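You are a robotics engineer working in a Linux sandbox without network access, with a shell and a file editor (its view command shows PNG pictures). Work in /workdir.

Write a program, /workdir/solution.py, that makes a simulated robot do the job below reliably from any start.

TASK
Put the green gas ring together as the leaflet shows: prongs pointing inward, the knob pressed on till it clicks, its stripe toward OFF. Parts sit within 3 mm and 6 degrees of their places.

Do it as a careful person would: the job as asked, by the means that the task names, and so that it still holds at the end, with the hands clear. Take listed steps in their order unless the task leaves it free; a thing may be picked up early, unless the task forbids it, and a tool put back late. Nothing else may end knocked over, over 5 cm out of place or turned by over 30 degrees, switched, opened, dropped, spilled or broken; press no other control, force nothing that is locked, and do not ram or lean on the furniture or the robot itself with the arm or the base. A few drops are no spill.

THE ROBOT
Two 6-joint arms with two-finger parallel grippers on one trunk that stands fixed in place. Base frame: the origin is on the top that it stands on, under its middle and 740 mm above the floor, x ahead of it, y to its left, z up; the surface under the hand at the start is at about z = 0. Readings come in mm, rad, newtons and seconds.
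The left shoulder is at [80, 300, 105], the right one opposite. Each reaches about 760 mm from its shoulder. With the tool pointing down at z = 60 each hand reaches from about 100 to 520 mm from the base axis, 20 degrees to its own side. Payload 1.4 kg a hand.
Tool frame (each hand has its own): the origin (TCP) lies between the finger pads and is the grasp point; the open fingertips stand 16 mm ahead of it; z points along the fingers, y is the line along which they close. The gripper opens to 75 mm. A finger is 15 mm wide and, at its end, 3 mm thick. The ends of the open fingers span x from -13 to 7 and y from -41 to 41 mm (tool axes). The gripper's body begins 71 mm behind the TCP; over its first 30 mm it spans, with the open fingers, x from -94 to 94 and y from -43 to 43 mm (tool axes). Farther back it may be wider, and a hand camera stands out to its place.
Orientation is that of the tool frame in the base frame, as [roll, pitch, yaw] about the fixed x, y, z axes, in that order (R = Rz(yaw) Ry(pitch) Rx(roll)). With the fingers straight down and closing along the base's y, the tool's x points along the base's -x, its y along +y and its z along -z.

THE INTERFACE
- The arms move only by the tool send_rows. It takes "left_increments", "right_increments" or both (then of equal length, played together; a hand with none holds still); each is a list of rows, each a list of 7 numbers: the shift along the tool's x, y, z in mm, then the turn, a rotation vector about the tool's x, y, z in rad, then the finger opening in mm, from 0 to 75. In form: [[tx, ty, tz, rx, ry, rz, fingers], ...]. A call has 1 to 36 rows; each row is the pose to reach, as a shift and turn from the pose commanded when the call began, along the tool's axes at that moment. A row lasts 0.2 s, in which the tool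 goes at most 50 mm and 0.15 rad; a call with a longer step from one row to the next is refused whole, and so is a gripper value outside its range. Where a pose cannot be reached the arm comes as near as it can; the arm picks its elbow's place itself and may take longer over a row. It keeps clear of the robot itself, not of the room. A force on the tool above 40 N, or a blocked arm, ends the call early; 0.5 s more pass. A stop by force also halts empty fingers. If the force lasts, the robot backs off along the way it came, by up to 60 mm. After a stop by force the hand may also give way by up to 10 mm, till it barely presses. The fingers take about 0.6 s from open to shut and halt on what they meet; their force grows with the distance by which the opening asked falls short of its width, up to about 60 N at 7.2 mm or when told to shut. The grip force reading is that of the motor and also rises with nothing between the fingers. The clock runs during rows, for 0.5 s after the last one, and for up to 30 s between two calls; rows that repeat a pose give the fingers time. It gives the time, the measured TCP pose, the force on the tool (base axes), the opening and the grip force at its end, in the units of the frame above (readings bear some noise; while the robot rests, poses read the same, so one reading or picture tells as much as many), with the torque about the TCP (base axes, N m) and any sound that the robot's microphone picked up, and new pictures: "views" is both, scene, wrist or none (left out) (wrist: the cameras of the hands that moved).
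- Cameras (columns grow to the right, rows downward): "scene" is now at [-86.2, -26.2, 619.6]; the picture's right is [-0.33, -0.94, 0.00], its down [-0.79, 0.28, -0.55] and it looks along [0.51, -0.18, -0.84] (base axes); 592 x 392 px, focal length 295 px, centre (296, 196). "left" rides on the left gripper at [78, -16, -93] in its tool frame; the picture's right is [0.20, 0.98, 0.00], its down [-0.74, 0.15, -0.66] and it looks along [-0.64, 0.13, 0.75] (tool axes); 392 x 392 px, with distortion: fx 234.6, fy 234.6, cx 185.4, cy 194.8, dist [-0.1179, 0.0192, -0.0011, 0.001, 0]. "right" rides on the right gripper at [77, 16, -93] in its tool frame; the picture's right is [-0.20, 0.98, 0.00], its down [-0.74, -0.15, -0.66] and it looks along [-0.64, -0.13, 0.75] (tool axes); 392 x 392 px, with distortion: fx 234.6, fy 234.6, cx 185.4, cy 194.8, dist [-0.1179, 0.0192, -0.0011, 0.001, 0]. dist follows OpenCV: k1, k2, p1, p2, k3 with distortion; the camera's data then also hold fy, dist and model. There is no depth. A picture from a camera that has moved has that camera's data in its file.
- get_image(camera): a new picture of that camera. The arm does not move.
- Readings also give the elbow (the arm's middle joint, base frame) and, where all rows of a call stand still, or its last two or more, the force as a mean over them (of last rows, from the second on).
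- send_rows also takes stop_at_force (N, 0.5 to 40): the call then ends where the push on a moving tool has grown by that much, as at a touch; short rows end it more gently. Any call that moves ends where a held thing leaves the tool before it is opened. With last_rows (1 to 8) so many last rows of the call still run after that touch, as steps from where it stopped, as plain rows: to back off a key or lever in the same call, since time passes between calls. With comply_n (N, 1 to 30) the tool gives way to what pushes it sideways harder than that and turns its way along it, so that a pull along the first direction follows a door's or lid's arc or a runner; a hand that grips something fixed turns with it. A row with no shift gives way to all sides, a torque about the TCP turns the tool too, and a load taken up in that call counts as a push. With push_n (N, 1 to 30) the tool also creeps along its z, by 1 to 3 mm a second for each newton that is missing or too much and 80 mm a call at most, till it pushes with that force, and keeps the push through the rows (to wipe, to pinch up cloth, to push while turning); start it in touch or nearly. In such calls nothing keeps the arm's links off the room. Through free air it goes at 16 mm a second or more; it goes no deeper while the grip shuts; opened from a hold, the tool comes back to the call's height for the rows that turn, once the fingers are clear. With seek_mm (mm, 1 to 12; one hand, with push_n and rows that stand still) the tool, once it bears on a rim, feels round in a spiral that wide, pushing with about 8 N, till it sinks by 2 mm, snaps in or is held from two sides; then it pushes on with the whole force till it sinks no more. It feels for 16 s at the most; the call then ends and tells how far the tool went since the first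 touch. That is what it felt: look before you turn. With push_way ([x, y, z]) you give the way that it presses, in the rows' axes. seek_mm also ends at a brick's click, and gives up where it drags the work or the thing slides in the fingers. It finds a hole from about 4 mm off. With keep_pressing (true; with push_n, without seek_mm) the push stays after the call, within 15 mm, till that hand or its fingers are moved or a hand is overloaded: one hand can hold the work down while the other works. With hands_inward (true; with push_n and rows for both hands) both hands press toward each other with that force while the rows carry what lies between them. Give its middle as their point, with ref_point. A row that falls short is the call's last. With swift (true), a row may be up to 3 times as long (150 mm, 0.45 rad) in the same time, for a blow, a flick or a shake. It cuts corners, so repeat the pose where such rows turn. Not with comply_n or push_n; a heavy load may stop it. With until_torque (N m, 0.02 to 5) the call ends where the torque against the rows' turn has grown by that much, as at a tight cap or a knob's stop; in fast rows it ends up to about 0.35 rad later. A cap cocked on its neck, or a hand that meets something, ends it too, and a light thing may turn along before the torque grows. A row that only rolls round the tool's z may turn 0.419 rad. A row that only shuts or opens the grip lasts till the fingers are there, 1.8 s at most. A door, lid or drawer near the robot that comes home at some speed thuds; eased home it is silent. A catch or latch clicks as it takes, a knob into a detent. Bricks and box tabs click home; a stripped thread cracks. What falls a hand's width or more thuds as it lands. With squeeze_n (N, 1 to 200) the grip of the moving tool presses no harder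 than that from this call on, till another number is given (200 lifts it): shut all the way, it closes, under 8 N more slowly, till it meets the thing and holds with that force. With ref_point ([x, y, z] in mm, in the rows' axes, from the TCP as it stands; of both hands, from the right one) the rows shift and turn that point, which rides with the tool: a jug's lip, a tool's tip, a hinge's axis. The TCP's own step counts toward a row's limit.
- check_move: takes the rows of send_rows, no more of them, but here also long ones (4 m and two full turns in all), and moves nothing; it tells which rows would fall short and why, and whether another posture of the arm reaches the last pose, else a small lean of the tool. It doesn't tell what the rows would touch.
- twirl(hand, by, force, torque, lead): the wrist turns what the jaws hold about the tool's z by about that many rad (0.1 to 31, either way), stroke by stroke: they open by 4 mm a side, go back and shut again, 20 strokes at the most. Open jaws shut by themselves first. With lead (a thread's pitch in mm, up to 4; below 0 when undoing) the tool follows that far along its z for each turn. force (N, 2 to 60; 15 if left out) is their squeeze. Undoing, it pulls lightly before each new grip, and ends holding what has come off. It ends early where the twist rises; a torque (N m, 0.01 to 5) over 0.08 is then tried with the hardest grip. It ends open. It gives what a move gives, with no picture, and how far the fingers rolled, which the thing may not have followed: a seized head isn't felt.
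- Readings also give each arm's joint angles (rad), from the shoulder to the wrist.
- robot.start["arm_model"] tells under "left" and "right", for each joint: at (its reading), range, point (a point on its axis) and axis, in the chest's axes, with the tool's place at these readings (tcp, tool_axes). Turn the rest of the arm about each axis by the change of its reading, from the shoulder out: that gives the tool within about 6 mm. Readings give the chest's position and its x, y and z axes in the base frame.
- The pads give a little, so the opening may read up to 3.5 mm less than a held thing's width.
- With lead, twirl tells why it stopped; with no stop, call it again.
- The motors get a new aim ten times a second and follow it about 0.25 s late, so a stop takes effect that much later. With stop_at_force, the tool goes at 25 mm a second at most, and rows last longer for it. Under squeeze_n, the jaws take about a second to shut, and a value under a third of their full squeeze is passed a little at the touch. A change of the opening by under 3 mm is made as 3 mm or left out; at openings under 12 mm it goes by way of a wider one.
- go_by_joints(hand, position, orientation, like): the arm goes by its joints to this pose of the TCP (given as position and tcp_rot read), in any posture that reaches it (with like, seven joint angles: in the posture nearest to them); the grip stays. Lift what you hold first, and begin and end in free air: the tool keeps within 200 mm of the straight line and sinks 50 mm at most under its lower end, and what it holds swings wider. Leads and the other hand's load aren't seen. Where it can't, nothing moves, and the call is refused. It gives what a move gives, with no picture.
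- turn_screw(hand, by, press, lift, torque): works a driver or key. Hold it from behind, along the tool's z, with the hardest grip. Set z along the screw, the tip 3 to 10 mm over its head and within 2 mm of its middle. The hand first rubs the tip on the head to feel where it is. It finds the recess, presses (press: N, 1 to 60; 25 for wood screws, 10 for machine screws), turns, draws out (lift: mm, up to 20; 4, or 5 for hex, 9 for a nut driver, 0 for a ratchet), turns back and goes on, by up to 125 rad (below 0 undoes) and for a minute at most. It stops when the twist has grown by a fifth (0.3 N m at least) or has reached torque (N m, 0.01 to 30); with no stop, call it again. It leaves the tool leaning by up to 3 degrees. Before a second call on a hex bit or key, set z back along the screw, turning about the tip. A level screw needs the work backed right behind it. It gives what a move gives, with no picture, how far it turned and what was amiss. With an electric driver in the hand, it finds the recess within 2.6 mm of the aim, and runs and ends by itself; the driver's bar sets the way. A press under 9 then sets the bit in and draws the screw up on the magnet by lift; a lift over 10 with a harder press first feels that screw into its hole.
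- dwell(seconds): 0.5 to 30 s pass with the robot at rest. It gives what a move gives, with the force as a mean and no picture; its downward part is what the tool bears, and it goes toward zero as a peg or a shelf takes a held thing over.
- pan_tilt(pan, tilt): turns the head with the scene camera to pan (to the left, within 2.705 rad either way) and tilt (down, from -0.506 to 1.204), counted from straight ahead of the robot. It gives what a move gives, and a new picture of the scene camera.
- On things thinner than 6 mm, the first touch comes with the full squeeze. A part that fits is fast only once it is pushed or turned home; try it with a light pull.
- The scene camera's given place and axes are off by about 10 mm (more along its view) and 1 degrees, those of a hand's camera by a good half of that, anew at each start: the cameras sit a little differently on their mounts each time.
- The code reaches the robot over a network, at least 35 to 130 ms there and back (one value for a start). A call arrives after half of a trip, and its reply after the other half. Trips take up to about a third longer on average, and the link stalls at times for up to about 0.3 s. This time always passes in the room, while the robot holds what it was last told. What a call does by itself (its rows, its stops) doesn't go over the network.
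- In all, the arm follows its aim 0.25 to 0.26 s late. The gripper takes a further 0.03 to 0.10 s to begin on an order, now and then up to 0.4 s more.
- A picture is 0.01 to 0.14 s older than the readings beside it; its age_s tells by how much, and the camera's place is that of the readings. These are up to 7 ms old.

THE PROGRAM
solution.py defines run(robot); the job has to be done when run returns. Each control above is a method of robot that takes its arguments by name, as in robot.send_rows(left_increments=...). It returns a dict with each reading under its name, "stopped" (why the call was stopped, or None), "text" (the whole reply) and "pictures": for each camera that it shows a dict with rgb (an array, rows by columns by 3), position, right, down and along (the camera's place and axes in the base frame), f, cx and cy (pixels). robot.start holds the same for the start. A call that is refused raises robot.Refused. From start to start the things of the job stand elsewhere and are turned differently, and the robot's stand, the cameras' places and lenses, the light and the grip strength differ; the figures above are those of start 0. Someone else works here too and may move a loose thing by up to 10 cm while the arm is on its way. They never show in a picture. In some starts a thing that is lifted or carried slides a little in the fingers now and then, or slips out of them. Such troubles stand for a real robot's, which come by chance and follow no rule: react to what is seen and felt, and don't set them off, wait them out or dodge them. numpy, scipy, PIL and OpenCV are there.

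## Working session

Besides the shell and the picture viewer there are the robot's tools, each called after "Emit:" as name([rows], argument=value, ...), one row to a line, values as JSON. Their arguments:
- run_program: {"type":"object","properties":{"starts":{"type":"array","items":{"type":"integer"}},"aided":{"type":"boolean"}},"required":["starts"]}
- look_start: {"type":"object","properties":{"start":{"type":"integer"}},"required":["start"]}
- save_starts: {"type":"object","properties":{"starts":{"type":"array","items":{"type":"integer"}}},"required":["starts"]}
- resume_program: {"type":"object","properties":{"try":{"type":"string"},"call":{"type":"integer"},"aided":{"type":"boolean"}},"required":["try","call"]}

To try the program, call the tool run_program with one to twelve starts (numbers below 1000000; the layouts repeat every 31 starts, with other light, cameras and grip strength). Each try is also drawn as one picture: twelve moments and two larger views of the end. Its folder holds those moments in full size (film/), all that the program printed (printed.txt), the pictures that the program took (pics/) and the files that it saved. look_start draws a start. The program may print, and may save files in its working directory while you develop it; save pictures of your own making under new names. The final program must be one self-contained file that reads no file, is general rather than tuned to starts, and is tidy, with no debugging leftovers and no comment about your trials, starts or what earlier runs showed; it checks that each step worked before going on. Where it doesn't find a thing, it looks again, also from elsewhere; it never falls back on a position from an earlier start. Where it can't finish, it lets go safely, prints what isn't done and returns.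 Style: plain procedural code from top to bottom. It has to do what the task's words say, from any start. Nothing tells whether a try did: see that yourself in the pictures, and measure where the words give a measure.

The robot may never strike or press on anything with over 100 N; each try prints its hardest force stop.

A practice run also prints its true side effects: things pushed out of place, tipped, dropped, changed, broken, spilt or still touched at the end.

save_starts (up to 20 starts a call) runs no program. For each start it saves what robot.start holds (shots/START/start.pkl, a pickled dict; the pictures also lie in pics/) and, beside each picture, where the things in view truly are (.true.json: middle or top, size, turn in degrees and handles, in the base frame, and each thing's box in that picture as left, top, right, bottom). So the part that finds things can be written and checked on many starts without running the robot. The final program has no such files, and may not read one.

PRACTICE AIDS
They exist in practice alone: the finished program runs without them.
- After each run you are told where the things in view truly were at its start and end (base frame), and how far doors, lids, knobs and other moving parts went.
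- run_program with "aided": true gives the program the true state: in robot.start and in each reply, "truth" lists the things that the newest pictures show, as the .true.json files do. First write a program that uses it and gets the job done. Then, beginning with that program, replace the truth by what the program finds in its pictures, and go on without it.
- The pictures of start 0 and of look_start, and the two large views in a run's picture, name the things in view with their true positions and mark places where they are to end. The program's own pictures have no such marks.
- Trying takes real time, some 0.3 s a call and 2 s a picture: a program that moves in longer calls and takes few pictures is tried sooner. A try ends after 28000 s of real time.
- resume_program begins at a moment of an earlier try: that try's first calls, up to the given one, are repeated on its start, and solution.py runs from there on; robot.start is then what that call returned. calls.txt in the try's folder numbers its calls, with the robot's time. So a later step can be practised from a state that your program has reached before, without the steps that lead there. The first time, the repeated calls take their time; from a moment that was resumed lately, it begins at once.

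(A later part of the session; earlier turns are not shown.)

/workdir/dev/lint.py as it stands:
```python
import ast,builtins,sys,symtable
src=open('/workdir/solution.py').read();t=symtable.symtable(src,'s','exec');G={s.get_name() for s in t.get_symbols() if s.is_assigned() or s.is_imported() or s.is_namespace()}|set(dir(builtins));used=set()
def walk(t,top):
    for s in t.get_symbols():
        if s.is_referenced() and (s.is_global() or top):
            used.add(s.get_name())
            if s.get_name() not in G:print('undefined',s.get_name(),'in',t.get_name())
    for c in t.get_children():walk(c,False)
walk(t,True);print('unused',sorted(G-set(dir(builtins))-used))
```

```bash
cd /workdir/src; cat k_a_prong.py k_hand.py
```

```text
# ---------------------------------------------------------------------------
# How a prong sits in the fingers. The camera sees it edge on, where only its corners show how far it has slid
# ---------------------------------------------------------------------------

SLID, STRAYED, PITCHED = np.meshgrid(np.arange(-3, 22.1, 0.5), np.arange(-4, 4.1, 0.5), np.arange(-6, 6.1, 0.5) * DEG, indexing="ij")
SLIDES = SLID[:, 0, 0]
CORNER_WEIGHTS = (3.5, 3.5, 1.5, 2, 2, 1.5, 1.5)
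CORNER_X, CORNER_Z = np.meshgrid(np.arange(-10, 10.1, 0.5), np.arange(-28, 9.1, 0.5), indexing="ij")


def bell(*deviations):
    return np.exp(-0.5 * sum(d * d for d in deviations))


def corner_map(shot, T, slid, k, rim):
    """The log odds that corner k of the prong at T (camera frame) is shifted by CORNER_X and CORNER_Z; None if it is hidden.

    A corner shows as a step in brightness across the prong's thickness, with even iron on its inner side.
    """
    corner, lowered = PRONG_OUTLINE[k], T @ pose(-slid * UP)
    eye = inv(lowered)[[0, 2], 3]
    ends = [PRONG_OUTLINE[(k + s) % 7] for s in (-1, 1)
            if unit(eye - corner) @ (s * unit(PRONG_OUTLINE[(k + s) % 7] - corner)[::-1] * [1, -1]) > 0.08]
    across = np.linspace(-2, 2, 5)
    across = across[~hidden(apply(lowered, [(corner[0], y, corner[1]) for y in across]), apply(lowered, shape_of("prong")["triangles"]))]
    if not ends or len(across) < 2:
        return None
    x, z = corner[0] + CORNER_X, corner[1] + CORNER_Z
    if corner[1] == 0:
        x, z = x + 0.6 * np.sign(corner[0]) * np.clip(rim - z, -1, 1), np.maximum(z, rim)
    X = apply(T, np.stack(np.broadcast_arrays(x[..., None], across, z[..., None]), -1)).reshape(-1, 3)
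    seen = np.float32(~hidden(X, shot["fingers"]) & in_picture(shot, X)).reshape(-1, len(across))
    uv, ways = project(shot, X), [np.diff(project(shot, apply(lowered, [(p[0], 0, p[1]) for p in (corner, end)])), axis=0) for end in ends]

    def profile(way, pixels):
        colours = sample(shot["smooth"], uv[:, None] + unit(way) * pixels[:, None]).reshape(*seen.shape, len(pixels), 3)
        return (colours * seen[..., None, None]).sum(1) / np.maximum(seen.sum(1), 1)[:, None, None]

    inside = np.array([profile(way, np.linspace(1.6, np.clip(norm(way[0]) - 1.2, 1.7, 7), 5)) for way in ways])
    tone = np.log((inside.mean((0, 2)) + 4) / (shot["iron"] + 4))
    over = profile(max(ways, key=norm), np.arange(-2.25, 2.3, 0.75))
    steps = ((over[:, 2:] - over[:, :-2]) ** 2).sum(2)
    merit = (bell(np.maximum(tone.mean(1) - 0.3, 0) / 0.15, (tone[:, 2] - tone[:, 0]) / 0.15)
             * steps[:, 2] / (steps[:, 2] + 4 * inside.var(2).sum(2).mean(0) + 100) * steps[:, 2] / (steps.max(1) + 1e-6))
    merit = gaussian_filter(maximum_filter(merit.reshape(x.shape), (1, 2)), 0.7)
    return np.minimum(seen.sum(1) / 3, 1).reshape(x.shape) * np.log((0.1 + merit) / 0.3)


def slide_evidence(shot, T, pad, slid, rim):
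    """The log odds that a picture gives to each way of sitting in the fingers."""
    fingers = moved(fingers_shape(shot["opening"]), inv(mount(shot["hand"])))
    smooth = cv2.GaussianBlur(shot["rgb"].astype(np.float32), (0, 0), 0.5)
    on_fingers = above_gripper() & ~widened(np.uint8(~covered(shot, fingers, np.eye(4), 0)), 3)
    shot = dict(shot, free=above_gripper(), fingers=fingers["triangles"], smooth=smooth, iron=np.median(smooth[on_fingers], axis=0))
    total = np.zeros(SLID.shape)
    for k, (x, z) in enumerate(PRONG_OUTLINE - pad[[0, 2]]):
        if (odds := corner_map(shot, T, slid, k, rim)) is not None:
            cells = [2 * (STRAYED + z * PITCHED - CORNER_X.min()), 2 * (-SLID - x * PITCHED - CORNER_Z.min())]
            total += CORNER_WEIGHTS[k] * map_coordinates(odds, cells, order=1, mode="nearest")
    return total


def begin_prong(held):
    """Takes the prong's present pose in the fingers as the one from which its slide is counted."""
    held.update(gripped=held["pose"], slid=0.0, chances=bell(SLIDES + 0.5), evidence=None, sure=True)


def square_up(shot, held, mm, degrees):
    """Fits the prong's faces, which tell how it lies across the pads."""
    guess = inv(mount(shot["hand"])) @ held["pose"]
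    fit = locate(shot, held["shape"], guess, spread(0.01, mm, 0.01, degrees, 0.01, 1.5 * degrees), tries=2)
    if fit and fit["share"] > 0.35:
        held["gripped"] = nudge(held["gripped"], adjoint(inv(held["gripped"]) @ held["pose"]) @ twist_to(guess, fit["pose"]))


def follow_prong(shot, held, seat):
    """Updates where the prong sits in the fingers, over a seat (camera frame). What has been felt there outweighs pictures."""
    square_up(shot, held, *((1.0, 1.0) if held["looks"] < 2 else (0.4, 0.4)))
    T, pad = inv(mount(shot["hand"])) @ held["gripped"], apply(inv(held["gripped"]), 10 * UP)
    evidence = slide_evidence(shot, T, pad, held["slid"], SOCKET_DEPTH - (inv(seat) @ T)[2, 3])
    held["looks"] += 1
    loosened = np.maximum(SLID, 0) + held["loosened"]
    usual = bell(STRAYED / (0.5 + 0.05 * loosened), PITCHED / (0.5 + 0.09 * loosened) / DEG)
    usual /= usual.sum((1, 2), keepdims=True)
    before = gaussian_filter(held["chances"] / held["chances"].sum(), 0.6)
    further = np.cumsum(before) / np.cumsum(before).sum()
    before = bell(SLIDES) if held["felt"] else before + (0.2 if held["looks"] < 3 else 0.04) * further
    chances = before * (usual * np.exp(evidence)).sum((1, 2))
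    near = bell((SLIDES - SLIDES[gaussian_filter(chances, 2).argmax()]) / 2.5) * chances
    slid = near @ SLIDES / near.sum()
    if held["evidence"] is not None and abs(slid - held["slid"]) < 2:
        evidence = (evidence + held["evidence"]) / 2
    weights = bell((SLID - slid) / 0.7) * usual * np.exp(evidence)
    strayed, pitched = (np.average(values, weights=weights) for values in (STRAYED, PITCHED))
    shift = pose(pad + [strayed, 0, -slid], ry(pitched)) @ pose(-pad)
    held.update(pose=held["gripped"] @ shift, slid=slid, chances=chances, evidence=evidence,
                sure=chances[np.abs(SLIDES - slid) < 3].sum() > 0.9 * chances.sum())
    trace("   prong", slid, shift[0, 3], pitched / DEG, held["sure"])


# ---------------------------------------------------------------------------
# Taking a part and putting it down, by what the hand's camera shows
# ---------------------------------------------------------------------------

SHIVER = np.array([0.6, 1.3, -1.3, 1.1, 1.1, 1.1]) * DEG
HOVER, KNOB_PUSH = 4.5, 30
ASIDE = [(0, 0), (0, 0), (2.2, 0), (-2.2, 0), (0, 2), (0, -2)]


def shiver(hand, poses, strengths):
    """Moves through poses with shivering joints, which undoes their friction; their sag is aimed off."""
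    aims = []
    for i, (T, strength) in enumerate(zip(poses, strengths)):
        q = np.clip(joints_for(hand, T) + now["sag"][hand], LOWEST, HIGHEST)
        swing = SHIVER * np.minimum(1, np.minimum(q - LOWEST, HIGHEST - q) / np.abs(SHIVER))
        aims.append(forward(hand, q - (-1) ** i * strength * swing * np.clip(fold_gap(hand, q, span(hand)) / 15, 0.4, 1)))
    move(hand, line(now["aim"][hand], aims[0])[:-1] + aims)


def settle(hand, T, mm=0.8, point=(0, 0, 0)):
    """Brings a point of the tool to its place at T with a dying shiver, and learns the sag. False if it stays far off."""
    sag, strengths = now["sag"][hand], np.r_[0, np.linspace(0.9, 0.1, 14), 0, 0]
    for _ in range(4):
        shiver(hand, [T] * len(strengths), strengths)
        now["sag"][hand] = np.clip(now["sag"][hand] + 0.5 * (joints_for(hand, T) - joints(hand)), -1.2 * DEG, 1.2 * DEG)
        miss = apply(T, point) - apply(tool(hand), point)
        trace("     settle", miss, now["sag"][hand] / DEG * [1, 1, 1, DEG, DEG, DEG], leeway(joints_for(hand, T)))
        if norm(miss * [1, 1, 0.4]) < mm:
            return True
    if norm(miss) > 4.5:
        now["sag"][hand] = sag
    return norm(miss) < 4.5


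def slide(hand, shift, mm=4.0):
    """Shifts the tool in a straight line from where it is aimed."""
    T = true_tool(hand, inverse(hand, now["aim"][hand]))
    aims = [aim_for(hand, U) for U in line(T, pose(shift) @ T, mm)]
    move(hand, aims + aims[-1:])


def rack_near(shot, T):
    """The rack's slots look alike: this is T, or a place one slot along that fits the picture clearly better."""
    def merit(y):
        fit = locate(shot, loaded("rack"), inv(camera_of(shot)) @ T @ pose([0, y, 0]), spread(6, 6, 4, 1, 1, 2.5), tries=2)
        return (fit["merit"] if fit else 0) + 0.05 * (y == 0)

    return T @ pose([0, max((0, SLOT_PITCH, -SLOT_PITCH), key=merit), 0])


def see_base(shot, base, afresh=False):
    """Where the stove or the rack is, as this picture shows it. If that is ill known, its own edges have to show clearly."""
    shot, slot = without_load(shot), "stove" if base == "stove" else "loose"
    if base == "rack":
        suppose(slot, rack_near(shot, where("rack")), on_table(6, 2.5))
    if base == "rack" or afresh:
        fit = sight_standing(shot, slot, loaded(base, weight=0.2), 0.4)
    else:
        fit = sight_standing(shot, slot, loaded(base), 0.23)
    if fit is None:
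        raise Lost(base)
    note(base, place_of(slot))
    return camera_of(shot) @ fit["pose"]


def see_thing(shot, name, mm):
    """Where a part is, as this picture shows it, if it is within about mm of where it was."""
    site = things[name]
    if site["on"]:
        return see_base(shot, site["on"]) @ site["pose"]
    suppose("loose", site["pose"], spread(mm, mm, 3, 0.001, 0.001, 0.1 if kind_of(name)["round"] else 2 * mm))
    fit = sight_standing(shot, "loose", shape_of(name), 0.42)
    if fit is None:
        raise Lost(name)
    note(name, flat(*place_of("loose")[:2, 3], yaw_of(place_of("loose"))))
    if name == "knob" and turned_round(shot, fit["pose"]):
        raise Lost(name)
    return camera_of(shot) @ fit["pose"]


def turned_round(shot, T):
    """Whether the knob at T (camera frame) shows its stripe at the wrong end of the fin."""
    points = np.array([[[(s * x, y, 26.9) for y in np.linspace(-2.5, 2.5, 7)] for x in range(5, 13)] for s in (1, -1)])
    grey = sample(brightness(shot, shape_of("knob"), 0.6), project(shot, apply(T, points)).reshape(16, 7, 2))
    stripe, plain = np.median(grey.max(1).reshape(2, 8), axis=1)
    return stripe < plain and unit(inv(T)[:3, 3] - 26.9 * UP)[2] > 0.35


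def holding(hand):
    return reading(hand, "gripper_width") > 0.45 * now["held"][hand]["grip"]["width"]


def edge_on(held):
    return held["grip"]["width"] == PRONG_THICKNESS


def see_held(hand, site, pressed=False):
    """Updates where the part sits in the hand, and gives the pose of the site under it, from a new picture."""
    held, shot, blockers = now["held"][hand], snap(hand), []
    if not holding(hand):
        raise Setback(f"the {held['name']} has left the fingers")
    base = see_base(shot, site["on"]) if site["on"] else np.eye(4)
    behind = inv(camera_of(shot)) @ base
    if edge_on(held):
        follow_prong(shot, held, behind @ site["pose"])
        return base @ site["pose"]
    if site["on"]:
        own = apply(inv(mount(hand)) @ held["pose"], held["shape"]["triangles"])
        shot["free"] = shot["free"] & ~lined(shot, loaded(site["on"]), behind, [own])
        blockers = [apply(behind, loaded(site["on"])["triangles"])]
    follow_part(shot, held, blockers, pressed)
    return base @ site["pose"]


def follow_part(shot, held, blockers, pressed):
    """Fits the held part where it was in the fingers and farther off; it has slid if that explains the picture better."""
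    hand = shot["hand"]
    doubt = held["doubt"] + (in_fingers(held, 0.5, 0.7) if pressed else in_fingers(held, 0.15, 0.15))
    wide = doubt + in_fingers(held, 0.8, 3.5) + spread(0, 0, 5, 0, 0, 0)
    fit, slid = (locate(shot, held["shape"], inv(mount(hand)) @ held["pose"], covariance, blockers) for covariance in (doubt, wide))
    trace("   held", held["name"], *[f["share"] if f else None for f in (fit, slid)])
    if slid and slid["merit"] > max(0.45, fit["share"] + 0.03 if fit else 0):
        trace("SLID", held["name"], twist_to(inv(mount(hand)) @ held["pose"], slid["pose"]))
        fit, doubt = slid, wide
    if fit and fit["merit"] > 0.35:
        held.update(pose=mount(hand) @ fit["pose"], doubt=np.linalg.inv(np.linalg.inv(doubt) + 0.5 * fit["information"]))


def in_fingers(held, mm, degrees):
    """The covariance of a held part's pose, which the pads leave free mainly within their plane."""
    A = adjoint(inv(held["pose"]))
    across, twist = min(mm, 0.6), min(degrees, 2.5 if held["name"] == "dish" else 1.0)
    return A @ spread(mm, across, mm, twist, degrees, twist) @ A.T


def approach(name, site, choices):
    """Goes to look at a part from above the first of these legs' grips that the robot finds in reach; or gives None."""
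    for leg in choices[:8]:
        hand, grip = leg["hand"], leg["grip"]
        park(other(hand))
        set_fingers(hand, grip["opening"])
        hold, leave = (in_room(s) @ pose(R=rz(turn)) @ grip["pose"]
                       for s, turn in ((things[name], leg["turn"]), (site, leg["last_turn"])))
        near = pose(rise_at(name, things[name], grip)) @ hold
        inward = pose(4 * unit((foot(hand) - hold[:3, 3]) * [1, 1, 0]) - 2 * UP)
        if (can_stand(hand, pose(rise_at(name, site, grip)) @ leave, leave)
                and travel(hand, raised(hand, joints_for(hand, near), 35), [aim_for(hand, T) for T in (near, inward @ hold)])):
            return leg
        now["failed grips"].append((hand, grip))
    if len(now["failed grips"]) > 40:
        raise Setback(f"no way to take the {name}")
    return None


def take(name, leg, site):
    hand, grip = leg["hand"], pose(R=rz(leg["turn"])) @ leg["grip"]["pose"]
    T, rise = where(name), rise_at(name, things[name], leg["grip"])
    for _ in range(4):
        settle(hand, pose(rise) @ T @ grip, 0.8)
        T = see_thing(snap(hand), name, 3)
        miss = twist_to(pose(rise) @ T @ grip, tool(hand))
        if norm(miss[:2]) < 1.2 and norm(miss[3:]) < 1.2 * DEG:
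            break
    for _ in range(3):
        shift = (T @ grip)[:3, 3] - tool(hand)[:3, 3]
        if abs(shift[2]) > 0.6:
            slide(hand, shift * [0, 0, 1])
    for _ in range(3):
        T = see_thing(snap(hand), name, 1.5)
        off = twist_to(tool(hand), T @ grip)
        trace("grip", name, off)
        if norm(off[:3]) < 2.4 or norm(off[:3]) > 10:
            break
        settle(hand, T @ grip, 1.2)
    if norm(off[:3]) > 3.5:
        raise Setback(f"the fingers do not come round the {name}")
    set_fingers(hand, 0)
    width = reading(hand, "gripper_width")
    if width < 1.4 or abs(width - leg["grip"]["width"]) > 3.8:
        raise Lost(name)
    inside = nudge(np.eye(4), off * [1, 0, 1, 0, 1, name == "knob" and leg["grip"]["width"] > 20]) @ inv(grip)
    held = now["held"][hand] = dict(name=name, shape=shape_of(name), grip=leg["grip"], pose=inside,
                                    sites=(site, things[name]), tries=0, snaps=now["snaps"],
                                    slid=0.0, sure=True, felt=False, looks=0, loosened=0.0)
    held["doubt"] = in_fingers(held, 1.2, 1.5)
    if edge_on(held):
        begin_prong(held)
    forget(name)
    slide(hand, rise + 3 * UP)
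    see_held(hand, held["sites"][1])


def carry(hand, site):
    """Brings the held part over a site and gives its place there, turned as suits the arm."""
    held = now["held"][hand]
    name, grip = held["name"], dict(held["grip"], pose=inv(held["pose"]))
    held["felt"] = False
    park(other(hand))
    for _, turn in stances(hand, name, site, [grip], 0)[0][:8]:
        seat = site["pose"] @ pose(R=rz(turn))
        hold = in_room(dict(site, pose=seat)) @ grip["pose"]
        near = pose(rise_at(name, site, grip)) @ hold
        if travel(hand, raised(hand, joints_for(hand, near), 25), [aim_for(hand, T) for T in (near, hold)]):
            return dict(site, pose=seat)
    raise Setback(f"no way to carry the {name}")


def see_miss(hand, site, pressed=False):
    """The site's pose and how far the held part is from it, as a new picture shows them."""
    seat = see_held(hand, site, pressed)
    return seat, twist_to(seat, tool(hand) @ now["held"][hand]["pose"])


def hover(hand, seat, point, mm):
    """Settles the held part at a point in the seat's frame."""
    inside = now["held"][hand]["pose"]
    return settle(hand, seat @ pose(point) @ inv(inside), mm, inside[:3, 3])


def creep(hand, seat, start, end):
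    """Shivers the held part from one point in the seat's frame to another; gives how far from the seat the readings have it."""
    inside = now["held"][hand]["pose"]
    points = [start] * 3 + list(np.linspace(start, end, int(np.clip(abs(end[2] - start[2]) / 0.9, 2, 24)))) + [end] * 3
    shiver(hand, [seat @ pose(point) @ inv(inside) for point in points], [0.6] * (len(points) - 3) + [0.4, 0.2, 0])
    return twist_to(seat, tool(hand) @ inside)


def feel_length(hand, seat, height):
    """Lowers the prong's foot from that height onto the seat's rim, which tells for sure how far it has slid."""
    held = now["held"][hand]
    hover(hand, seat, [-7, 3.5, height], 2)
    press(hand, 2)
    slid = twist_to(seat, tool(hand) @ held["gripped"])[2] - KINDS["prong"]["entry"]
    trace("FELT", slid, held["slid"])
    slide(hand, (8 if slid > -6 else 24) * UP)
    if slid > -6:
        held.update(pose=held["gripped"] @ pose(-slid * UP), felt=True, loosened=held["loosened"] + max(slid, 0))
        begin_prong(held)


def line_up(hand, site):
    """Holds the part just over its place. Gives the place's pose, and whether the part has got there."""
    held = now["held"][hand]
    low = (kind_of(held["name"])["entry"] if site["on"] else 3) + HOVER
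    for look in range(8):
        seat, miss = see_miss(hand, site)
        trace("align", held["name"], miss)
        if held["slid"] > 5 and site["on"]:
            feel_length(hand, seat, low + 5)
        elif abs(miss[2] - low) < 4 and norm(miss[:2]) < 1.2 + 0.3 * look and norm(miss[3:] * [1, 1, 0.5]) < (0.7 + 0.2 * look) * DEG:
            return seat, True
        elif miss[2] > low + 22 or norm(miss[:2]) > 5 or (look < 2 and miss[2] > low + 5 and not held["sure"]):
            hover(hand, seat, (low + 12) * UP, 3)
        elif not hover(hand, seat, low * UP, 1.2):
            break
    return seat, False


def press(hand, force, **options):
    """Lowers the tool till it pushes straight down with that force."""
    T = tool(hand)
    way = twist_to(aim_for(hand, T), aim_for(hand, pose(-UP) @ T))[:3]
    call("send_rows", **rows_to(hand, [now["aim"][hand]] * (3 if options else 14)), push_n=force,
         push_way=list(map(float, way)), **options)
    trace("press", now["reading"]["text"].split("\n"), reading(hand, "contact_force"))
    take_aim(hand)


def let_go(hand, site):
    held = now["held"].pop(hand)
    grip = held["grip"]
    set_fingers(hand, min(grip["opening"], grip["width"] + (14 if grip["width"] < 60 else 7)))
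    note(held["name"], site["pose"], site["on"])
    slide(hand, (grip["clear"] + 2 - 0.7 * max((inv(held["pose"]) - grip["pose"])[2, 3], 0)) * UP)


def goes_home(hand, site, seat):
    """Shivers the part into its seat, and presses the knob till it clicks. False if it stays on the rim or does not click."""
    held = now["held"][hand]
    entry = kind_of(held["name"])["entry"]
    miss = (entry + HOVER) * UP
    for depth in (entry - 8, -3):
        miss = creep(hand, seat, miss[:3], [*miss[:2], depth])
        trace("sink", held["name"], miss)
        if miss[2] > entry - 2:
            break
    if held["name"] == "knob" and miss[2] < 6.5:
        for options in ({"seek_mm": 3}, {}):
            press(hand, KNOB_PUSH, **options)
            if now["snaps"] > held["snaps"]:
                trace("after", "knob", np.zeros(6))
                return True
    if not edge_on(held):
        _, miss = see_miss(hand, site, True)
    trace("after", held["name"], miss)
    return held["name"] != "knob" and miss[2] < 0.45 * entry + 0.5 and norm(miss[:2]) < 6.5 and norm(miss[3:5]) < 7 * DEG


def put(hand, site):
    """Sets the held part down. On the stove or rack it is aimed a little aside after misses."""
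    site, held = carry(hand, site), now["held"][hand]
    if not site["on"]:
        line_up(hand, site)
        press(hand, 2)
        return let_go(hand, site)
    for attempt, aside in enumerate(ASIDE):
        seat, there = line_up(hand, site)
        if there and goes_home(hand, site, seat @ pose([*aside, 0])):
            return let_go(hand, site)
        stuck = twist_to(seat, tool(hand) @ held["pose"])[:3]
        free = creep(hand, seat, stuck, stuck + (kind_of(held["name"])["entry"] + HOVER) * UP)
        held.update(loosened=held["loosened"] + 1.5, evidence=None)
        if edge_on(held) and attempt in (0, 3):
            feel_length(hand, seat, free[2])
    raise Setback(f"the {held['name']} does not go into its place")


def see_placed(shot, name, site):
    """The fit of a part at a site on the stove or rack, with how far it is from there; None if that is out of sight."""
    base = inv(camera_of(shot)) @ see_base(shot, site["on"])
    blockers = [apply(base, loaded(site["on"], name)["triangles"])]
    fit = locate(shot, shape_of(name), base @ site["pose"], spread(2, 2, 3, 3, 3, 0.1 if kind_of(name)["round"] else 4), blockers)
    if fit is None or fit["amount"] < 25:
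        return None
    fit["miss"] = twist_to(base @ site["pose"], fit["pose"])
    trace("placed", name, fit["share"], int(fit["amount"]), fit["miss"])
    return fit


def check_placed(name, shot):
    """Makes sure that a part sits as it should, looking from elsewhere as long as there is doubt."""
    site, fits = things[name], []
    for look in range(3):
        shot = look_at_site(name, site) if look else shot
        if shot and (fit := see_placed(shot, name, site)):
            if fit["share"] > 0.33 and np.abs(fit["miss"][:3]).max() < 3 and norm(fit["miss"][3:5]) < 5 * DEG:
                return
            fits.append(fit)
    if len(fits) < 2:
        return
    best = max(fits, key=lambda fit: fit["share"])
    if best["share"] < 0.33:
        raise Lost(name)
    note(name, nudge(site["pose"], best["miss"] * [1, 1, 1, 0, 0, 0]), site["on"])
    if site["on"] == "stove":
        now["amiss"].add(name)
    raise Setback(f"the {name} does not sit right")
```

```bash
cd /workdir/src; cat l_find.py m_run.py
```

```text
# ---------------------------------------------------------------------------
# Finding things: the head's camera suggests places, and a hand's camera confirms them
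# ---------------------------------------------------------------------------

# Against the table, as logarithms: the least and most brightness, and the least and most of blue over red.
LOOKS = {"dish": (-1.3, -0.2, 0.15, 0.8), "ring": (-1.2, 0.3, -2.0, -0.45), "head": (-0.4, 0.6, -0.03, 0.12),
         "cap": (-1.5, -0.35, -0.06, 0.1), "knob": (-2.2, -0.45, -0.06, 0.12)}


def robot_balls(eye):
    """The mast's foot and both arms with their loads, but for the lower arm that carries this camera."""
    balls = [(-30, 0, 0, 45)]
    for hand in SIDE:
        (shoulder, elbow, wrist, roller), T = links(hand, joints(hand))
        base = foot(hand) * [1, 1, 0]
        balls += [(*(base + [x, y, 0]), 16) for x in (-18, 0, 18) for y in range(-84, 85, 14)]
        balls += [(*p, 34) for p in np.linspace(base + 20 * UP, shoulder, 5)]
        balls += [(*p, r) for p, r in zip(np.linspace(shoulder, elbow, 12), np.linspace(34, 54, 12))]
        if hand != eye:
            balls += [(*p, 38) for p in [*np.linspace(elbow, wrist, 10), roller]]
            balls += [(*apply(T, ball[:3]), max(ball[3], 18)) for ball in carried_balls(hand)]
    return np.array(balls)


def beside_robot(shot, camera):
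    mask, balls = np.zeros(shot["rgb"].shape[:2], np.uint8), robot_balls(shot.get("hand"))
    for X, radius in zip(apply(inv(camera), balls[:, :3]), balls[:, 3]):
        if X[2] > max(radius, 0.45 * norm(X)):
            cv2.circle(mask, tuple(project(shot, X).round().astype(int)), int(radius * shot["f"] / X[2]), 1, -1)
    return mask == 0


def close_shot(hand):
    shot = without_load(snap(hand))
    return dict(shot, camera=camera_of(shot), free=shot["free"] & beside_robot(shot, camera_of(shot)))


def survey():
    """Pictures of the whole table from the head and the hands, with the folded arms turned one way and then another."""
    shots = []
    for turn in (0.0, OUTWARD):
        for hand in SIDE:
            rest(hand, folded_posture(turn))
        for pan in (-0.75, 0.0, 0.75):
            shot = dict(call("pan_tilt", pan=pan, tilt=0.95)["pictures"]["scene"])
            shot["camera"] = pose(shot["position"], np.array([shot["right"], shot["down"], shot["along"]]).T)
            shots.append(dict(shot, free=beside_robot(shot, shot["camera"])))
    return shots + [close_shot(hand) for hand in SIDE]


def look_at(point, distance=240, along=np.zeros(3)):
    """A picture of a point from the nearest hand that can see it, each time from somewhere else; or None."""
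    now["looks"] += 1
    for hand in sorted(SIDE, key=lambda h: norm(point - foot(h)) + 200 * (h in now["held"])):
        if viewpoints(hand, point, distance):
            park(other(hand))
            calibrate(hand)
            if any(travel(hand, q) for q in viewpoints(hand, point, distance, now["looks"], along)[:8]):
                return close_shot(hand)
    return None


def look_at_site(name, site):
    """A close picture of a part's site; a prong is seen face on."""
    T = in_room(site)
    return look_at(apply(T, [0, 0, 20]), 190, T[:3, 1] * (name in PRONGS))


def calibrate(hand):
    """Learns the camera's mount from the fingers, and the joints' offsets from unlike views of the stove."""
    if hand in now["calibrated"]:
        return
    for opening in (20, 75):
        set_fingers(hand, opening)
        sight_fingers(snap(hand))
    seen = []
    for q in viewpoints(hand, apply(where("stove"), [-20, 0, 60]), 210, now["looks"]):
        if len(seen) < 3 and all(abs(q[5] - p[5]) > 0.6 for p in seen) and travel(hand, q):
            see_base(snap(hand), "stove", afresh=True)
            seen.append(q)
    now["calibrated"].add(hand)


def settled_fit(shot, shape, T, covariance):
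    """The fit of a shape near T (base frame), with its pose put back flat on the table."""
    fit = locate(shot, shape, inv(shot["camera"]) @ T, covariance, tries=3)
    if fit:
        U = shot["camera"] @ fit["pose"]
        eye, middle = shot["camera"][:3, 3], U[:3, 3]
        fit["place"] = flat(*(eye + (middle - eye) * eye[2] / (eye[2] - middle[2]))[:2], yaw_of(U))
    return fit


def stove_in(shot, thorough):
    """The stove's fit in a picture from the head, or None. It is sought near what looks green, or all over the table."""
    centre, radius = np.array([300.0, 0.0]), 700
    if not thorough:
        places = grid_round(centre, radius, 6) + 30 * UP
        X = apply(inv(shot["camera"]), places)
        u, v = project(shot, X[in_picture(shot, X)]).round().astype(int).T
        red, green, blue = np.log(shot["rgb"][v, u] + 4.0).T
        greens = places[in_picture(shot, X)][(green - red > 0.3) & (green - blue > 0) & (green - blue < 0.4)]
        if (greens[:, 0] < 600).sum() < 8:
            return None
        centre, radius = np.median(greens[greens[:, 0] < 600], axis=0), 230
    found = scan(shot, loaded("stove"), centre, radius, np.arange(-75, 76, 5) * DEG, 6)
    fits = [settled_fit(shot, loaded("stove"), T, spread(8, 8, 8, 1.5, 1.5, 3)) for _, T in found]
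    return max([fit for fit in fits if fit and fit["share"] > 0.5], key=evidence, default=None)


def evidence(fit):
    return fit["share"] * min(fit["amount"], 120)


def find_stove():
    """Finds the stove and, the first time, what stands round it."""
    shots = survey()
    fits = [fit for shot in shots if (fit := stove_in(shot, False))] or [fit for shot in shots if (fit := stove_in(shot, True))]
    if not fits:
        raise Lost("stove")
    T = max(fits, key=evidence)["place"]
    trace("  stove", [int(100 * f["share"]) for f in fits])
    note("stove", T)
    suppose("stove", T, on_table(14, 2))
    if "frame" not in room:
        room["frame"] = T
        find_leaflet(shots)
        for names in (["rack"], list(LOOKS)):
            for _, name, place in best_apart([s for shot in shots for s in spot(shot, names, T[:3, 3], 560)]):
                note(name, place)
        widen_fence()
    now["lost"].discard("stove")
    if shot := look_at(apply(T, [-20, 0, 60])):
        see_base(shot, "stove", afresh=True)


def find_leaflet(shots):
    """Makes the leaflet behind the stove an obstacle; if it cannot be made out, all the room where it might stand."""
    stove, found = where("stove"), []
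    for shot in shots:
        for score, T in scan(shot, BASES["leaflet"], apply(stove, [190, 0, 0]), 190, yaw_of(stove) + np.arange(-18, 19, 3) * DEG, 7)[:2]:
            fit = settled_fit(shot, BASES["leaflet"], T, spread(5, 5, 6, 1, 1, 2))
            if fit and score > 0.41 and fit["share"] > 0.62:
                found.append((score * fit["share"], fit["place"]))
    if found:
        note_leaflet(max(found, key=lambda f: f[0])[1], 25)
    else:
        obstacles["leaflet"], room["back"] = leaning_box(stove @ pose([135, 0, 0]), -330, 330), 150
    widen_fence()


def note_leaflet(T, pad):
    things["leaflet"] = dict(pose=T, on=None)
    obstacles["leaflet"] = leaning_box(T @ pose([-pad, 0, 0]), -210 - pad, 210 + pad)
    room["back"] = (inv(room["frame"]) @ T)[0, 3]


def measure_leaflet():
    now["lost"].discard("leaflet")
    if "leaflet" in things and (shot := look_at(apply(where("leaflet"), [20, 0, 40]), 340)):
        suppose("loose", where("leaflet"), on_table(14, 1.5))
        fit = sight_standing(shot, "loose", BASES["leaflet"], 0.5)
        trace("  leaflet", fit and fit["share"], where("leaflet")[:2, 3], place_of("loose")[:2, 3])
        if fit:
            note_leaflet(place_of("loose"), 8)


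def widen_fence():
    """Sets the fence round all places that the kit has been seen at."""
    room["kit"] += [apply(where(name), circle(radius_of(name), 0, 8)) for name in things if name in obstacles and name != "leaflet"]
    sideways = apply(inv(room["frame"]), np.vstack(room["kit"]))[:, 1]
    fence(room["frame"], room["back"], min(sideways.min(), -300), max(sideways.max(), 300))


def unlikeness(shot, name, T):
    """How far the colours on and round a part at T (camera frame) are from those of that part on the bare table."""
    body = covered(shot, shape_of(name), T, 0).astype(np.uint8)
    size = np.sqrt(body.sum())
    inside = ~widened(1 - body, 1) & shot["free"]
    around = widened(body, int(3 + size / 6)) & ~widened(body, int(2 + size / 20)) & shot["free"]
    if inside.sum() < 0.4 * body.sum() or around.sum() < 8:
        return 1.0
    colours = np.log(shot["rgb"] + 4.0)
    table = np.median(colours[around], axis=0)
    part, near = np.median(colours[inside], axis=0) - table, colours[around] - table
    darkest, brightest, reddest, bluest = LOOKS[name]

    def beyond(value, low, high):
        return max(low - value, value - high, 0)

    return (0.6 * np.mean((np.abs(near.mean(1)) > 0.25) | (np.ptp(near, axis=1) > 0.12))
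            + 0.3 * beyond(part.mean(), darkest, brightest) + 2 * beyond(part[2] - part[0], reddest, bluest)
            + 2 * beyond(table[0] - table[2], -0.14, 0.18))


def spot(shot, names, centre, radius):
    """(rating, name, pose) for the places where a picture seems to show one of these things on the table."""
    shot, view = dict(shot), inv(shot["camera"])
    for name, site in things.items():
        if name in obstacles and name not in names and site["on"] not in names and (name not in LOOKS or site["on"]):
            shot["free"] = shot["free"] & ~covered(shot, shape_of(name), view @ where(name), 2)
    fixed = [obstacles[name] for name in ("stove", "leaflet", "wall", "mast's foot", *SIDE)]
    found = []
    for name in names:
        shape = loaded(name) if name == "rack" else shape_of(name)
        yaws, step = {"rack": (np.arange(0, 360, 12), 8), "knob": (np.arange(0, 360, 45), 4)}.get(name, ([0], 4))
        for _, T in scan(shot, shape, centre, radius, np.multiply(yaws, DEG), step):
            fit = settled_fit(shot, shape, T, spread(step, step, 4, 1, 1, 180 / len(yaws) if len(yaws) > 1 else 0.1))
            if fit and name == "knob" and turned_round(shot, fit["pose"]):
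                fit = settled_fit(shot, shape, fit["place"] @ pose(R=rz(np.pi)), spread(2, 2, 4, 1, 1, 8))
            if fit and gaps(fit["place"][None, :3, 3] + 30 * UP, 0, fixed).min() > -25:
                whole = visible_edges(shot, shape, fit["pose"], cropped=False)["weight"].sum()
                rating = fit["share"] * min(1, 0.3 + fit["amount"] / whole)
                found.append((rating - (unlikeness(shot, name, fit["pose"]) if name in LOOKS else 0), name, fit["place"]))
    return sorted([sighting for sighting in found if sighting[0] > 0.25], key=lambda sighting: -sighting[0])


def best_apart(sightings):
    """The best sighting of each thing, where no better one of another thing lies."""
    best = []
    for rating, name, T in sorted(sightings, key=lambda sighting: -sighting[0]):
        if all(name != n and norm((T - U)[:3, 3]) > 0.9 * (radius_of(name) + radius_of(n)) for _, n, U in best):
            best.append((rating, name, T))
    return best


def rivals(name):
    """The things that are looked for together, so that none is taken for another."""
    held = [h["name"] for h in now["held"].values()]
    return [name] if name == "rack" else [n for n in LOOKS if n not in held and (n == name or not on_stove(n))]


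def places_to_look(name):
    """Where it was last; what new pictures suggest; what the arms hide from the head; and then all round the stove."""
    stove, last = where("stove")[:3, 3], now["last place"].get(name)
    if last is not None:
        yield from (last, last)
    shots = survey()
    sightings = [s for shot in shots for s in spot(shot, rivals(name), stove, 620)]
    yield from [T[:3, 3] for rating, n, T in best_apart(sightings) if n == name and rating > 0.4]
    eye = shots[0]["camera"][:3, 3]
    hidden_places = [eye + (foot(hand) * [1, 1, 0] + z * UP - eye) * eye[2] / (eye[2] - z) for hand in SIDE for z in (150, 350)]
    places = [p for p in hidden_places if norm(p - stove) < 560] + [T[:3, 3] for _, n, T in sightings if n == name][:4]
    places += sorted(grid_round(stove, 520, 170), key=lambda p: norm(p - (stove if last is None else last)))
    for i, place in enumerate(places):
        if gaps(place[None], 0, [obstacles["wall"]])[0] > 80 and all(norm(place - p) > 60 for p in places[:i]):
            yield place


def found_at(name, sites):
    """Looks for a part at these sites of the stove or rack, the nearest to its last place first."""
    for site in sorted(sites, key=lambda site: norm(in_room(site)[:3, 3] - now["last place"][name])):
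        for _ in range(2):
            shot = look_at_site(name, site)
            fit = shot and see_placed(shot, name, site)
            if fit and fit["share"] > 0.42 and norm(fit["miss"][:2]) < 4 and fit["miss"][2] < 10:
                now["lost"].discard(name)
                note(name, site["pose"], site["on"])
                check_placed(name, shot)
                return True
    return False


def find_prong(name):
    if not found_at(name, free_sites()):
        raise Hopeless(f"the {name} has fallen")


def find(name):
    """Searches for the rack or a loose part till a hand's camera shows it clearly."""
    if name in ORDER[:4] and norm((now["last place"].get(name, np.inf) - where("stove")[:3, 3])[:2]) < 25:
        if found_at(name, [dict(pose=kind_of(name)["seats"][0], on="stove")]):
            return
    for place in places_to_look(name):
        for _ in range(3):
            shot = look_at(place)
            sightings = best_apart(spot(shot, rivals(name), place, 260)) if shot else []
            trace("  spot", name, " ".join(f"{n} {r:.2f}" for r, n, _ in sightings))
            for rating, n, T in sightings:
                if rating > 0.46 and (n == name or n not in things or norm((where(n) - T)[:3, 3]) < 140):
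                    note(n, T)
                    now["lost"].discard(n)
            if name not in now["lost"]:
                return widen_fence()
            place = next((T[:3, 3] for _, n, T in sightings if n == name), None)
            if place is None:
                break
    raise Setback(f"the {name} is nowhere to be seen")


# ---------------------------------------------------------------------------
# The job
# ---------------------------------------------------------------------------

MOST_SETBACKS, MOST_SECONDS = 14, 2700


def begin(robot):
    now.clear()
    now.update({"robot": robot, "reading": robot.start, "aim": {}, "held": {}, "calibrated": set(), "setbacks": 0,
                "opening": {hand: 75.0 for hand in SIDE}, "sag": {hand: np.zeros(6) for hand in SIDE},
                "lost": {"stove", "leaflet", "rack", *LOOKS}, "last place": {}, "searched": set(), "looks": 0,
                "failed grips": [], "leg": None, "amiss": set(), "snaps": 0, "caution": 1.0})
    begin_belief()
    begin_room()
    things.clear()
    things.update({name: dict(pose=slot, on="rack") for name, slot in zip(PRONGS, SLOTS)})
    for hand in SIDE:
        take_aim(hand)
        with suppress(Setback):
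            rest(hand, folded_posture(joints(hand)[0]))


def fetch(name, site, choices):
    """Picks up a part, if it is still where it was; else only learns where it is."""
    for hand in {leg["hand"] for leg in choices[:1]} - now["calibrated"]:
        park(other(hand))
        return calibrate(hand)
    leg, before = approach(name, site, choices), where(name)
    if leg is None:
        return
    see_thing(snap(leg["hand"]), name, 5)
    if norm((where(name) - before)[:3, 3]) < 15:
        trace("LEG", name, leg["hand"], leg["cost"], round(-np.arcsin(leg['grip']['pose'][2,0])/DEG), leg['grip']['width'] + (leg['grip']['clear'] == 46), site['on'], site['pose'][:2,3].round())
        now["leg"] = leg
        take(name, leg, site)


def deliver(hand):
    """Puts the held part at its site or, where that has failed, back where it came from, to be taken anew."""
    held = now["held"][hand]
    site = held["sites"][held["tries"] % 2]
    held["tries"] += 1
    put(hand, site)
    now["leg"] = None
    if site is held["sites"][0]:
        now["failed grips"].clear()
    if site["on"] and held["name"] != "knob":
        check_placed(held["name"], snap(hand))


def final_check():
    """Looks once more at the parts that lie loose on top."""
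    for socket in SOCKETS[:2]:
        across = (where("stove") @ socket)[:3, 1]
        shot = look_at(apply(where("stove"), [0, 0, 90]), 220, across)
        for name in ["cap"] + [name for name in PRONGS if abs(where(name)[:3, 1] @ across) > 0.7]:
            check_placed(name, shot)
    trace("knob", shot and see_placed(shot, "knob", things["knob"]) and "")


def step():
    """Does the next thing that is needed. True when the job is done."""
    unsought = [name for name in ("rack", *LOOKS) if name in now["lost"] - now["searched"]]
    fallen = [name for name in PRONGS if name in now["lost"]]
    name = next((name for name in ORDER if not seated(name)), None)
    if "stove" in now["lost"]:
        find_stove()
    elif "leaflet" in now["lost"]:
        measure_leaflet()
    elif unsought:
        now["searched"].add(unsought[0])
        find(unsought[0])
    elif now["held"]:
        deliver(*now["held"])
    elif name is None:
        final_check()
        return True
    elif name in PRONGS and "rack" in now["lost"]:
        find("rack")
    elif fallen:
        find_prong(fallen[0])
    elif name in now["lost"]:
        find(name)
    elif now["amiss"]:
        fetch(*plan_part(min(now["amiss"])))
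    else:
        fetch(*(plan_prong() if name in PRONGS else plan_part(name)))
    return False


def lose(name):
    now["lost"].add(name)
    now["searched"].discard(name)
    if name in ORDER and name in things:
        now["last place"][name] = where(name)[:3, 3] * [1, 1, 0]
        if things[name]["on"]:
            obstacles[name, "perhaps"] = obstacles[name]
        forget(name)


def recover(setback):
    """Notes what is lost and gets the hands up and clear."""
    if now["leg"]:
        now["failed grips"].append((now["leg"]["hand"], now["leg"]["grip"]))
    if isinstance(setback, Lost):
        lose(setback.name)
    for hand in SIDE:
        if hand in now["held"] and not holding(hand):
            held = now["held"].pop(hand)
            now["last place"][held["name"]] = (tool(hand) @ held["pose"])[:3, 3] * [1, 1, 0]
            lose(held["name"])
        if hand not in now["held"] and now["opening"][hand] == 0:
            set_fingers(hand, min(reading(hand, "gripper_width") + 14, 75))
        if tool(hand)[2, 3] < 150:
            lift(hand)


def work():
    """Goes step by step till the job is done, and tries again after a setback."""
    while now["setbacks"] < MOST_SETBACKS and now["reading"]["time_s"] < MOST_SECONDS:
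        try:
            if step():
                return
        except Setback as setback:
            trace("SETBACK", setback)
            now["setbacks"] += 1
            with suppress(Setback):
                recover(setback)
    raise Hopeless("too much went wrong")


def set_aside(hand):
    """Leaves the held part where it came from, on a bare place of the table or, failing that, on what is under it."""
    held = now["held"][hand]
    for site in [held["sites"][1], *bare_sites(held["name"], tool(hand)[:3, 3])]:
        with suppress(Setback):
            if hand in now["held"] and holding(hand):
                put(hand, site)
    with suppress(Setback):
        if hand in now["held"]:
            press(hand, 2)
            press(hand, 2)
            set_fingers(hand, now["held"].pop(hand)["grip"]["opening"])


def run(robot):
    begin(robot)
    try:
        work()
    except Hopeless as reason:
        print(f"Giving up: {reason}.")
    for hand in SIDE:
        if hand in now["held"]:
            set_aside(hand)
        with suppress(Setback):
            if not park(hand):
                lift(hand)
    todo = [name for name in ORDER if not seated(name)]
    print("Not done: " + ", ".join(todo) if todo else "The gas ring is put together.")
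```

```bash
cd /workdir/dev; export OMP_NUM_THREADS=1 OPENBLAS_NUM_THREADS=1; python3 build.py hook.py t5.py; python3 lint.py; cat t5.py; cat q20.py; cat v0.py; cat sv.py; cat tr.sh; cat sum.py; cat t7.py; ls /workdir | head -50
```

```text
2151 lines
unused []
_run=run
_survey=survey
def survey():
    S=_survey()
    for s in S[:6]:s['n']=len(SHOTS);SHOTS.append(dict(shot=dict(s),fits=[],t=now['reading']['time_s']))
    return S
_find=find
def find(name):
    trace('FIND',name);_find(name);trace('FOUND',name,where(name)[:2,3].round(),round(yaw_of(where(name))/DEG))
_find_stove=find_stove
def find_stove():
    trace('FIND stove');_find_stove();trace('FOUND stove',' '.join('%s %.0f,%.0f'%(n[:2],*where(n)[:2,3]) for n in things if not things[n]['on']))
def run(robot):
    global T0
    T0=time.time()
    try:_run(Spy(robot))
    except Abort:print('aborted',round(time.time()-T0))
    finally:
        trace('real',round(time.time()-T0),'cpu',round(time.process_time()))
        LOG.append(copy.deepcopy(dict(why='end',things=things,obstacles=obstacles,belief=belief,room=room,now={k:v for k,v in now.items() if k!='robot'})));dump()
from v0 import *
from lay import layout
import sys
def setup(s,rng=None,noise=0):
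    L=layout(s);begin_belief();begin_room();things.clear();now.clear();now.update({'last place':{},'amiss':set(),'failed grips':[],'held':{},'caution':1.0})
    things.update({name: dict(pose=slot, on="rack") for name, slot in zip(PRONGS, SLOTS)})
    for n,T in L.items():
        if n!='leaflet':note(n,pose(np.r_[rng.normal(0,noise,2),0])@T if noise else T)
    room['frame']=L['stove'];note_leaflet(L.get('leaflet',L['stove']@pose([170,0,0])),8);widen_fence()
    return L
if __name__=='__main__':
  for s in range(int(sys.argv[1]),31,2):
    setup(s);txt=[];t0=time.time()
    for n in ORDER:
        if n not in things:txt.append(n+'?');continue
        t=''
        for it in range(5):
            if n in PRONGS and sum(map(seated,PRONGS))>int(n[-1]):break
            if n not in PRONGS and seated(n):break
            try:m,site,lg=plan_prong() if n in PRONGS else plan_part(n)
            except Setback:
                t+='FAIL'
                if n not in PRONGS:note(n,kind_of(n)['seats'][0],'stove')
                break
            g=lg[0]['grip'];t+='%s%+d(%.0f)'%(lg[0]['hand'][0],round(-np.arcsin(g['pose'][2,0])/DEG),lg[0]['cost']-5);note(m,site['pose'],site['on'])
        txt.append(n[0]+':'+t)
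    print(s,' '.join(txt),'%.0fs'%(time.time()-t0),flush=True)
import pickle,time,glob
for f in sorted(glob.glob('/workdir/src/*.py')): exec(compile(open(f).read(),f,'exec'))
from data import load,save,grid,ortho
def trace(*a):pass
np.set_printoptions(precision=2, suppress=True, linewidth=200)
def draw(shot,items,sc=3,box=None):
    im=cv2.resize(shot['rgb'],None,fx=sc,fy=sc,interpolation=cv2.INTER_CUBIC)
    for it in items:
        shape,T=it[:2]
        if len(it)>3 and it[3] is not None:shot=dict(shot,free=np.unpackbits(it[3])[:shot['free'].size].reshape(shot['free'].shape)>0)
        e=visible_edges(shot,shape,T,it[2] if len(it)>2 else ())
        if not len(e['points']):continue
        uv=project(shot,apply(T,e['points']))
        for (u,v),s in zip(uv,e['sign']):
            cv2.circle(im,(int(round((u+.5)*sc-.5)),int(round((v+.5)*sc-.5))),1 if sc>2 else 0,(255,0,0) if s else (0,255,0),-1)
    if box is not None: im=im[max(0,int(box[1]*sc)):int(box[3]*sc),max(0,int(box[0]*sc)):int(box[2]*sc)]
    return np.ascontiguousarray(im)
def ba(build,P,free,obs,reaches=(3,3,2,2,1.5,1.5),pw=0.05,verbose=True):
    """obs: dicts with shot,T,guess,prior,blockers(optional),group(optional: shared object pose given C cam pose)"""
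    P={k:v+(np.random.rand()*.01 if k in free else 0) for k,v in P.items()}
    for reach in reaches:
        M=build(P);dM=[]
        for k in free:
            for e in (1e-4,-1e-4):
                M2=build({**P,k:P[k]+e})
                if M2['edges'].shape==M['edges'].shape:break
            dM.append((M2['edges'][:,:3]-M['edges'][:,:3])/e)
        dM=np.stack(dM,-1);n=len(free)
        Z=[]
        for o in obs:
            e=visible_edges(o['shot'],M,o['T'],o.get('blockers',()))
            if len(e['index'])<10:continue
            off,clear,J=match_edges(o['shot'],M,e,o['T'],reach)
            Jp=(J[:,:3,None]*dM[e['index']]).sum(1)
            Z.append([o,off,clear*e['weight'],J,Jp,np.zeros(6),e['weight'].sum()])
        dp=np.zeros(n)
        for it in range(4):
            H=np.eye(n)*pw;g=np.zeros(n);tmp=[];sh=[]
            for z in Z:
                o,off,c,J,Jp,st,am=z
                miss=off-J@st-Jp@dp;w=c/(1+(miss/(.4*reach))**2)**2
                A=np.linalg.inv((J.T*w)@J+o['prior']);B=(J.T*w)@Jp;b=(J.T*w)@off+o['prior']@twist_to(o['T'],o['guess'])
                H+=(Jp.T*w)@Jp-B.T@A@B;g+=(Jp.T*w)@off-B.T@A@b;tmp.append((A,B,b))
                o['share']=(c*np.exp(-.5*(miss/.7)**2)).sum()/am;sh.append(o['share'])
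                o['info']=(J.T*w)@J
            dp=np.linalg.solve(H,g)
            for z,(A,B,b) in zip(Z,tmp):z[5]=A@(b-B@dp)
        for z in Z:z[0]['T']=nudge(z[0]['T'],z[5])
        for k,d in zip(free,dp):P[k]+=d
        if verbose:print(reach,'share %.3f'%np.mean(sh),'max step %.2f'%abs(dp).max())
    sd=np.sqrt(np.diag(np.linalg.inv(H)))
    print(', '.join(f'{k}={P[k]:.2f}({s:.2f})' for k,s in zip(free,sd)))
    return P
def scatter(x,y,c=None,title='',W=520,H=400):
    x,y=np.asarray(x,float),np.asarray(y,float);im=np.full((H,W,3),255,np.uint8)
    c=np.zeros(len(x)) if c is None else np.asarray(c,float)
    col=cv2.applyColorMap((255*(c-c.min())/(np.ptp(c)+1e-9)).astype(np.uint8)[:,None],cv2.COLORMAP_JET)[:,0,::-1]
    X=lambda v:int(50+(W-60)*(v-x.min())/(np.ptp(x)+1e-9));Y=lambda v:int(H-25-(H-50)*(v-y.min())/(np.ptp(y)+1e-9))
    for k in np.linspace(0,1,6):
        u,v=x.min()+k*np.ptp(x),y.min()+k*np.ptp(y)
        cv2.line(im,(X(u),25),(X(u),H-25),(225,)*3);cv2.line(im,(50,Y(v)),(W-10,Y(v)),(225,)*3)
        cv2.putText(im,'%.3g'%u,(X(u)-25,H-8),0,.4,(0,0,0));cv2.putText(im,'%.3g'%v,(2,Y(v)),0,.4,(0,0,0))
    for a,b,k in zip(x,y,col):cv2.circle(im,(X(a),Y(b)),2,tuple(map(int,k)),-1)
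    cv2.putText(im,title+' c %.3g..%.3g'%(c.min(),c.max()),(50,15),0,.5,(0,0,0));return im

def state(run,k=0):
    S=pickle.load(open(f'/workdir/runs/{run}/log.pkl','rb'))['log'][k]
    for n in ('things','obstacles','belief','now','room'):globals()[n].clear();globals()[n].update(S[n])
    print(S['why'])
from v0 import *
import sys
L=pickle.load(open(f'/workdir/runs/{sys.argv[1]}/log.pkl','rb'))['shots']
ids=[int(a) for a in sys.argv[2:] if a.lstrip('-').isdigit()];raw='raw' in sys.argv
sc=2 if len(ids)<=6 else 1.5 if len(ids)<=9 else 1
ims=[]
for i in ids:
    x=L[i];s=dict(x['shot']);s['rgb']=(255*(s['rgb']/255)**.75).astype(np.uint8)
    im=draw(s,[] if raw else [(f['shape'],f['fit']['pose'] if f['fit'] else f['guess'],f['blockers'],f.get('free')) for f in x['fits']],sc,(20,0,372,290) if 'hand' in s else None)
    cv2.putText(im,str(i),(5,20),0,.7,(255,255,0),2);ims.append(im)
save('a',grid(ims,{1:1,2:2,4:2}.get(len(ids),3 if len(ids)<=9 else 5)))
#!/bin/bash
# tr.sh RUN from to [all]
awk -v a=$2 -v b=$3 '{n=substr($2,2)+0} n>=a&&n<=b' /workdir/runs/$1/trace.txt | { if [ -z "$4" ]; then grep -v "settle\|   fit"; else cat; fi; } | sed -E 's/(left|right) joints allow a turn about the tool.s z of: \[[^]]*\] \|?//; s/the commanded pose is now the measured one//g; s/the (left|right) tool went since the first touch/went/g' | grep -v "STOP stopped in row 3" | cut -c1-${W:-170}
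import sys,re,glob
for d in sorted(glob.glob(f'/workdir/runs/{sys.argv[1]}*')):
    out='';last=''
    for l in open(d+'/trace.txt'):
        w=l.split()
        if len(w)<3:continue
        vec=lambda:[float(x) for x in re.findall(r'\[(.*?)\]',l)[-1].split()]
        if w[2]=='LEG':
            k=3+(w[3]=='prong');out+=' |%s%s%s%s%s'%(w[3][:2],w[k+1][0].upper(),w[k+3],'e' if w[k+4] in('62','33.60') else 'd' if w[k+4]=='7' else '',{'stove':'','rack':'~r','None':'~t'}[w[k+5]])
        elif w[2]=='after':
            v=vec();out+=' %.0f'%v[2]+(w[1] if v[2]>3.5 or abs(v[0])+abs(v[1])>3 else '')
        elif w[2]=='FELT':out+=' felt%s(%.0f/%.0f)'%(w[1],float(w[3]),float(w[4]))
        elif w[2]=='SLID':
            v=vec()
            if max(map(abs,v))>4:out+=' S%s(%.0fmm,%.0fd)'%(w[1],sum(x*x for x in v[:3])**.5,sum(x*x for x in v[3:])**.5)
        elif w[2]=='SOUND':out+=' '+re.search(r'heard: (\w+)',l)[1]+w[1]
        elif w[2]=='FIND' and '|' in out:out+=' F'+w[3][:2]+w[1]
        elif w[2] in('SETBACK','STOP') and 'it sank' not in l and 'went since' not in l:
            t=' '.join(w[3:])[:70];out+=' <%s %s>'%(w[1],t) if t!=last else '*';last=t
    print(d.split('/')[-1],w[0]+'s',out)
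CAP=540;MAXSET=3
ORDER[:]=PRONGS
_begin=begin
def begin(robot):
    _begin(robot);now['lost']-={'leaflet',*LOOKS}
def see_held(shot, base=None):
    return np.eye(4)
def plan_prong():
    best=None
    for name in [n for n in PRONGS if n in obstacles]:
        o=all_stances(name,things[name]);L=legs(name,o,o)
        L=sorted(L,key=lambda l:l['cost']-4*(20<abs(np.arcsin(l['grip']['pose'][2,0])/DEG)<30))
        if L and (best is None or L[0]['cost']<best[2][0]['cost']):best=name,things[name],L
    return best
def put(hand, site):
    held=now['held'][hand];trace('T',tool(hand)[:3,2].round(2),tool(hand)[:3,0].round(2))
    try:
        slide(hand,30*UP,8)
    except Setback:pass
    d=unit((foot(hand)-tool(hand)[:3,3])*[1,1,0])*40
    for k in range(9):
        slide(hand,d,5);slide(hand,-d,5);snap(hand)
    now['held'].pop(hand)
    for _ in range(1):
        try:slide(hand,d*2.5,8);set_fingers(hand,30)
        except Setback:pass
    snap(hand);trace('DROP',[t for t in TRUTH[0] if 'prong' in t['name']])
    things[held['name']]=dict(pose=np.eye(4),on='stove')
def final_check():return True
def loaded(base, but=None):
    return joined([BASES[base]] + [moved(shape_of(n), t["pose"]) for n, t in things.items() if t["on"] == base and n != but and n in obstacles],mix=BASES[base]["mix"])
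def note(name, T, on=None):
    things[name] = dict(pose=T, on=on)
    now["last place"][name] = where(name)[:3, 3] * [1, 1, 0]
    for each in [name] + [n for n in things if things[n]["on"] == name and name!='stove']:
        low, high = bounds(shape_of(each))
        pad = [0, 5, 0] if each.startswith("prong") else 0
        obstacles[each] = box(where(each), low - pad, high + pad)
dev
pics
runs
shots
solution.py
src
start0
tab.py
v
```

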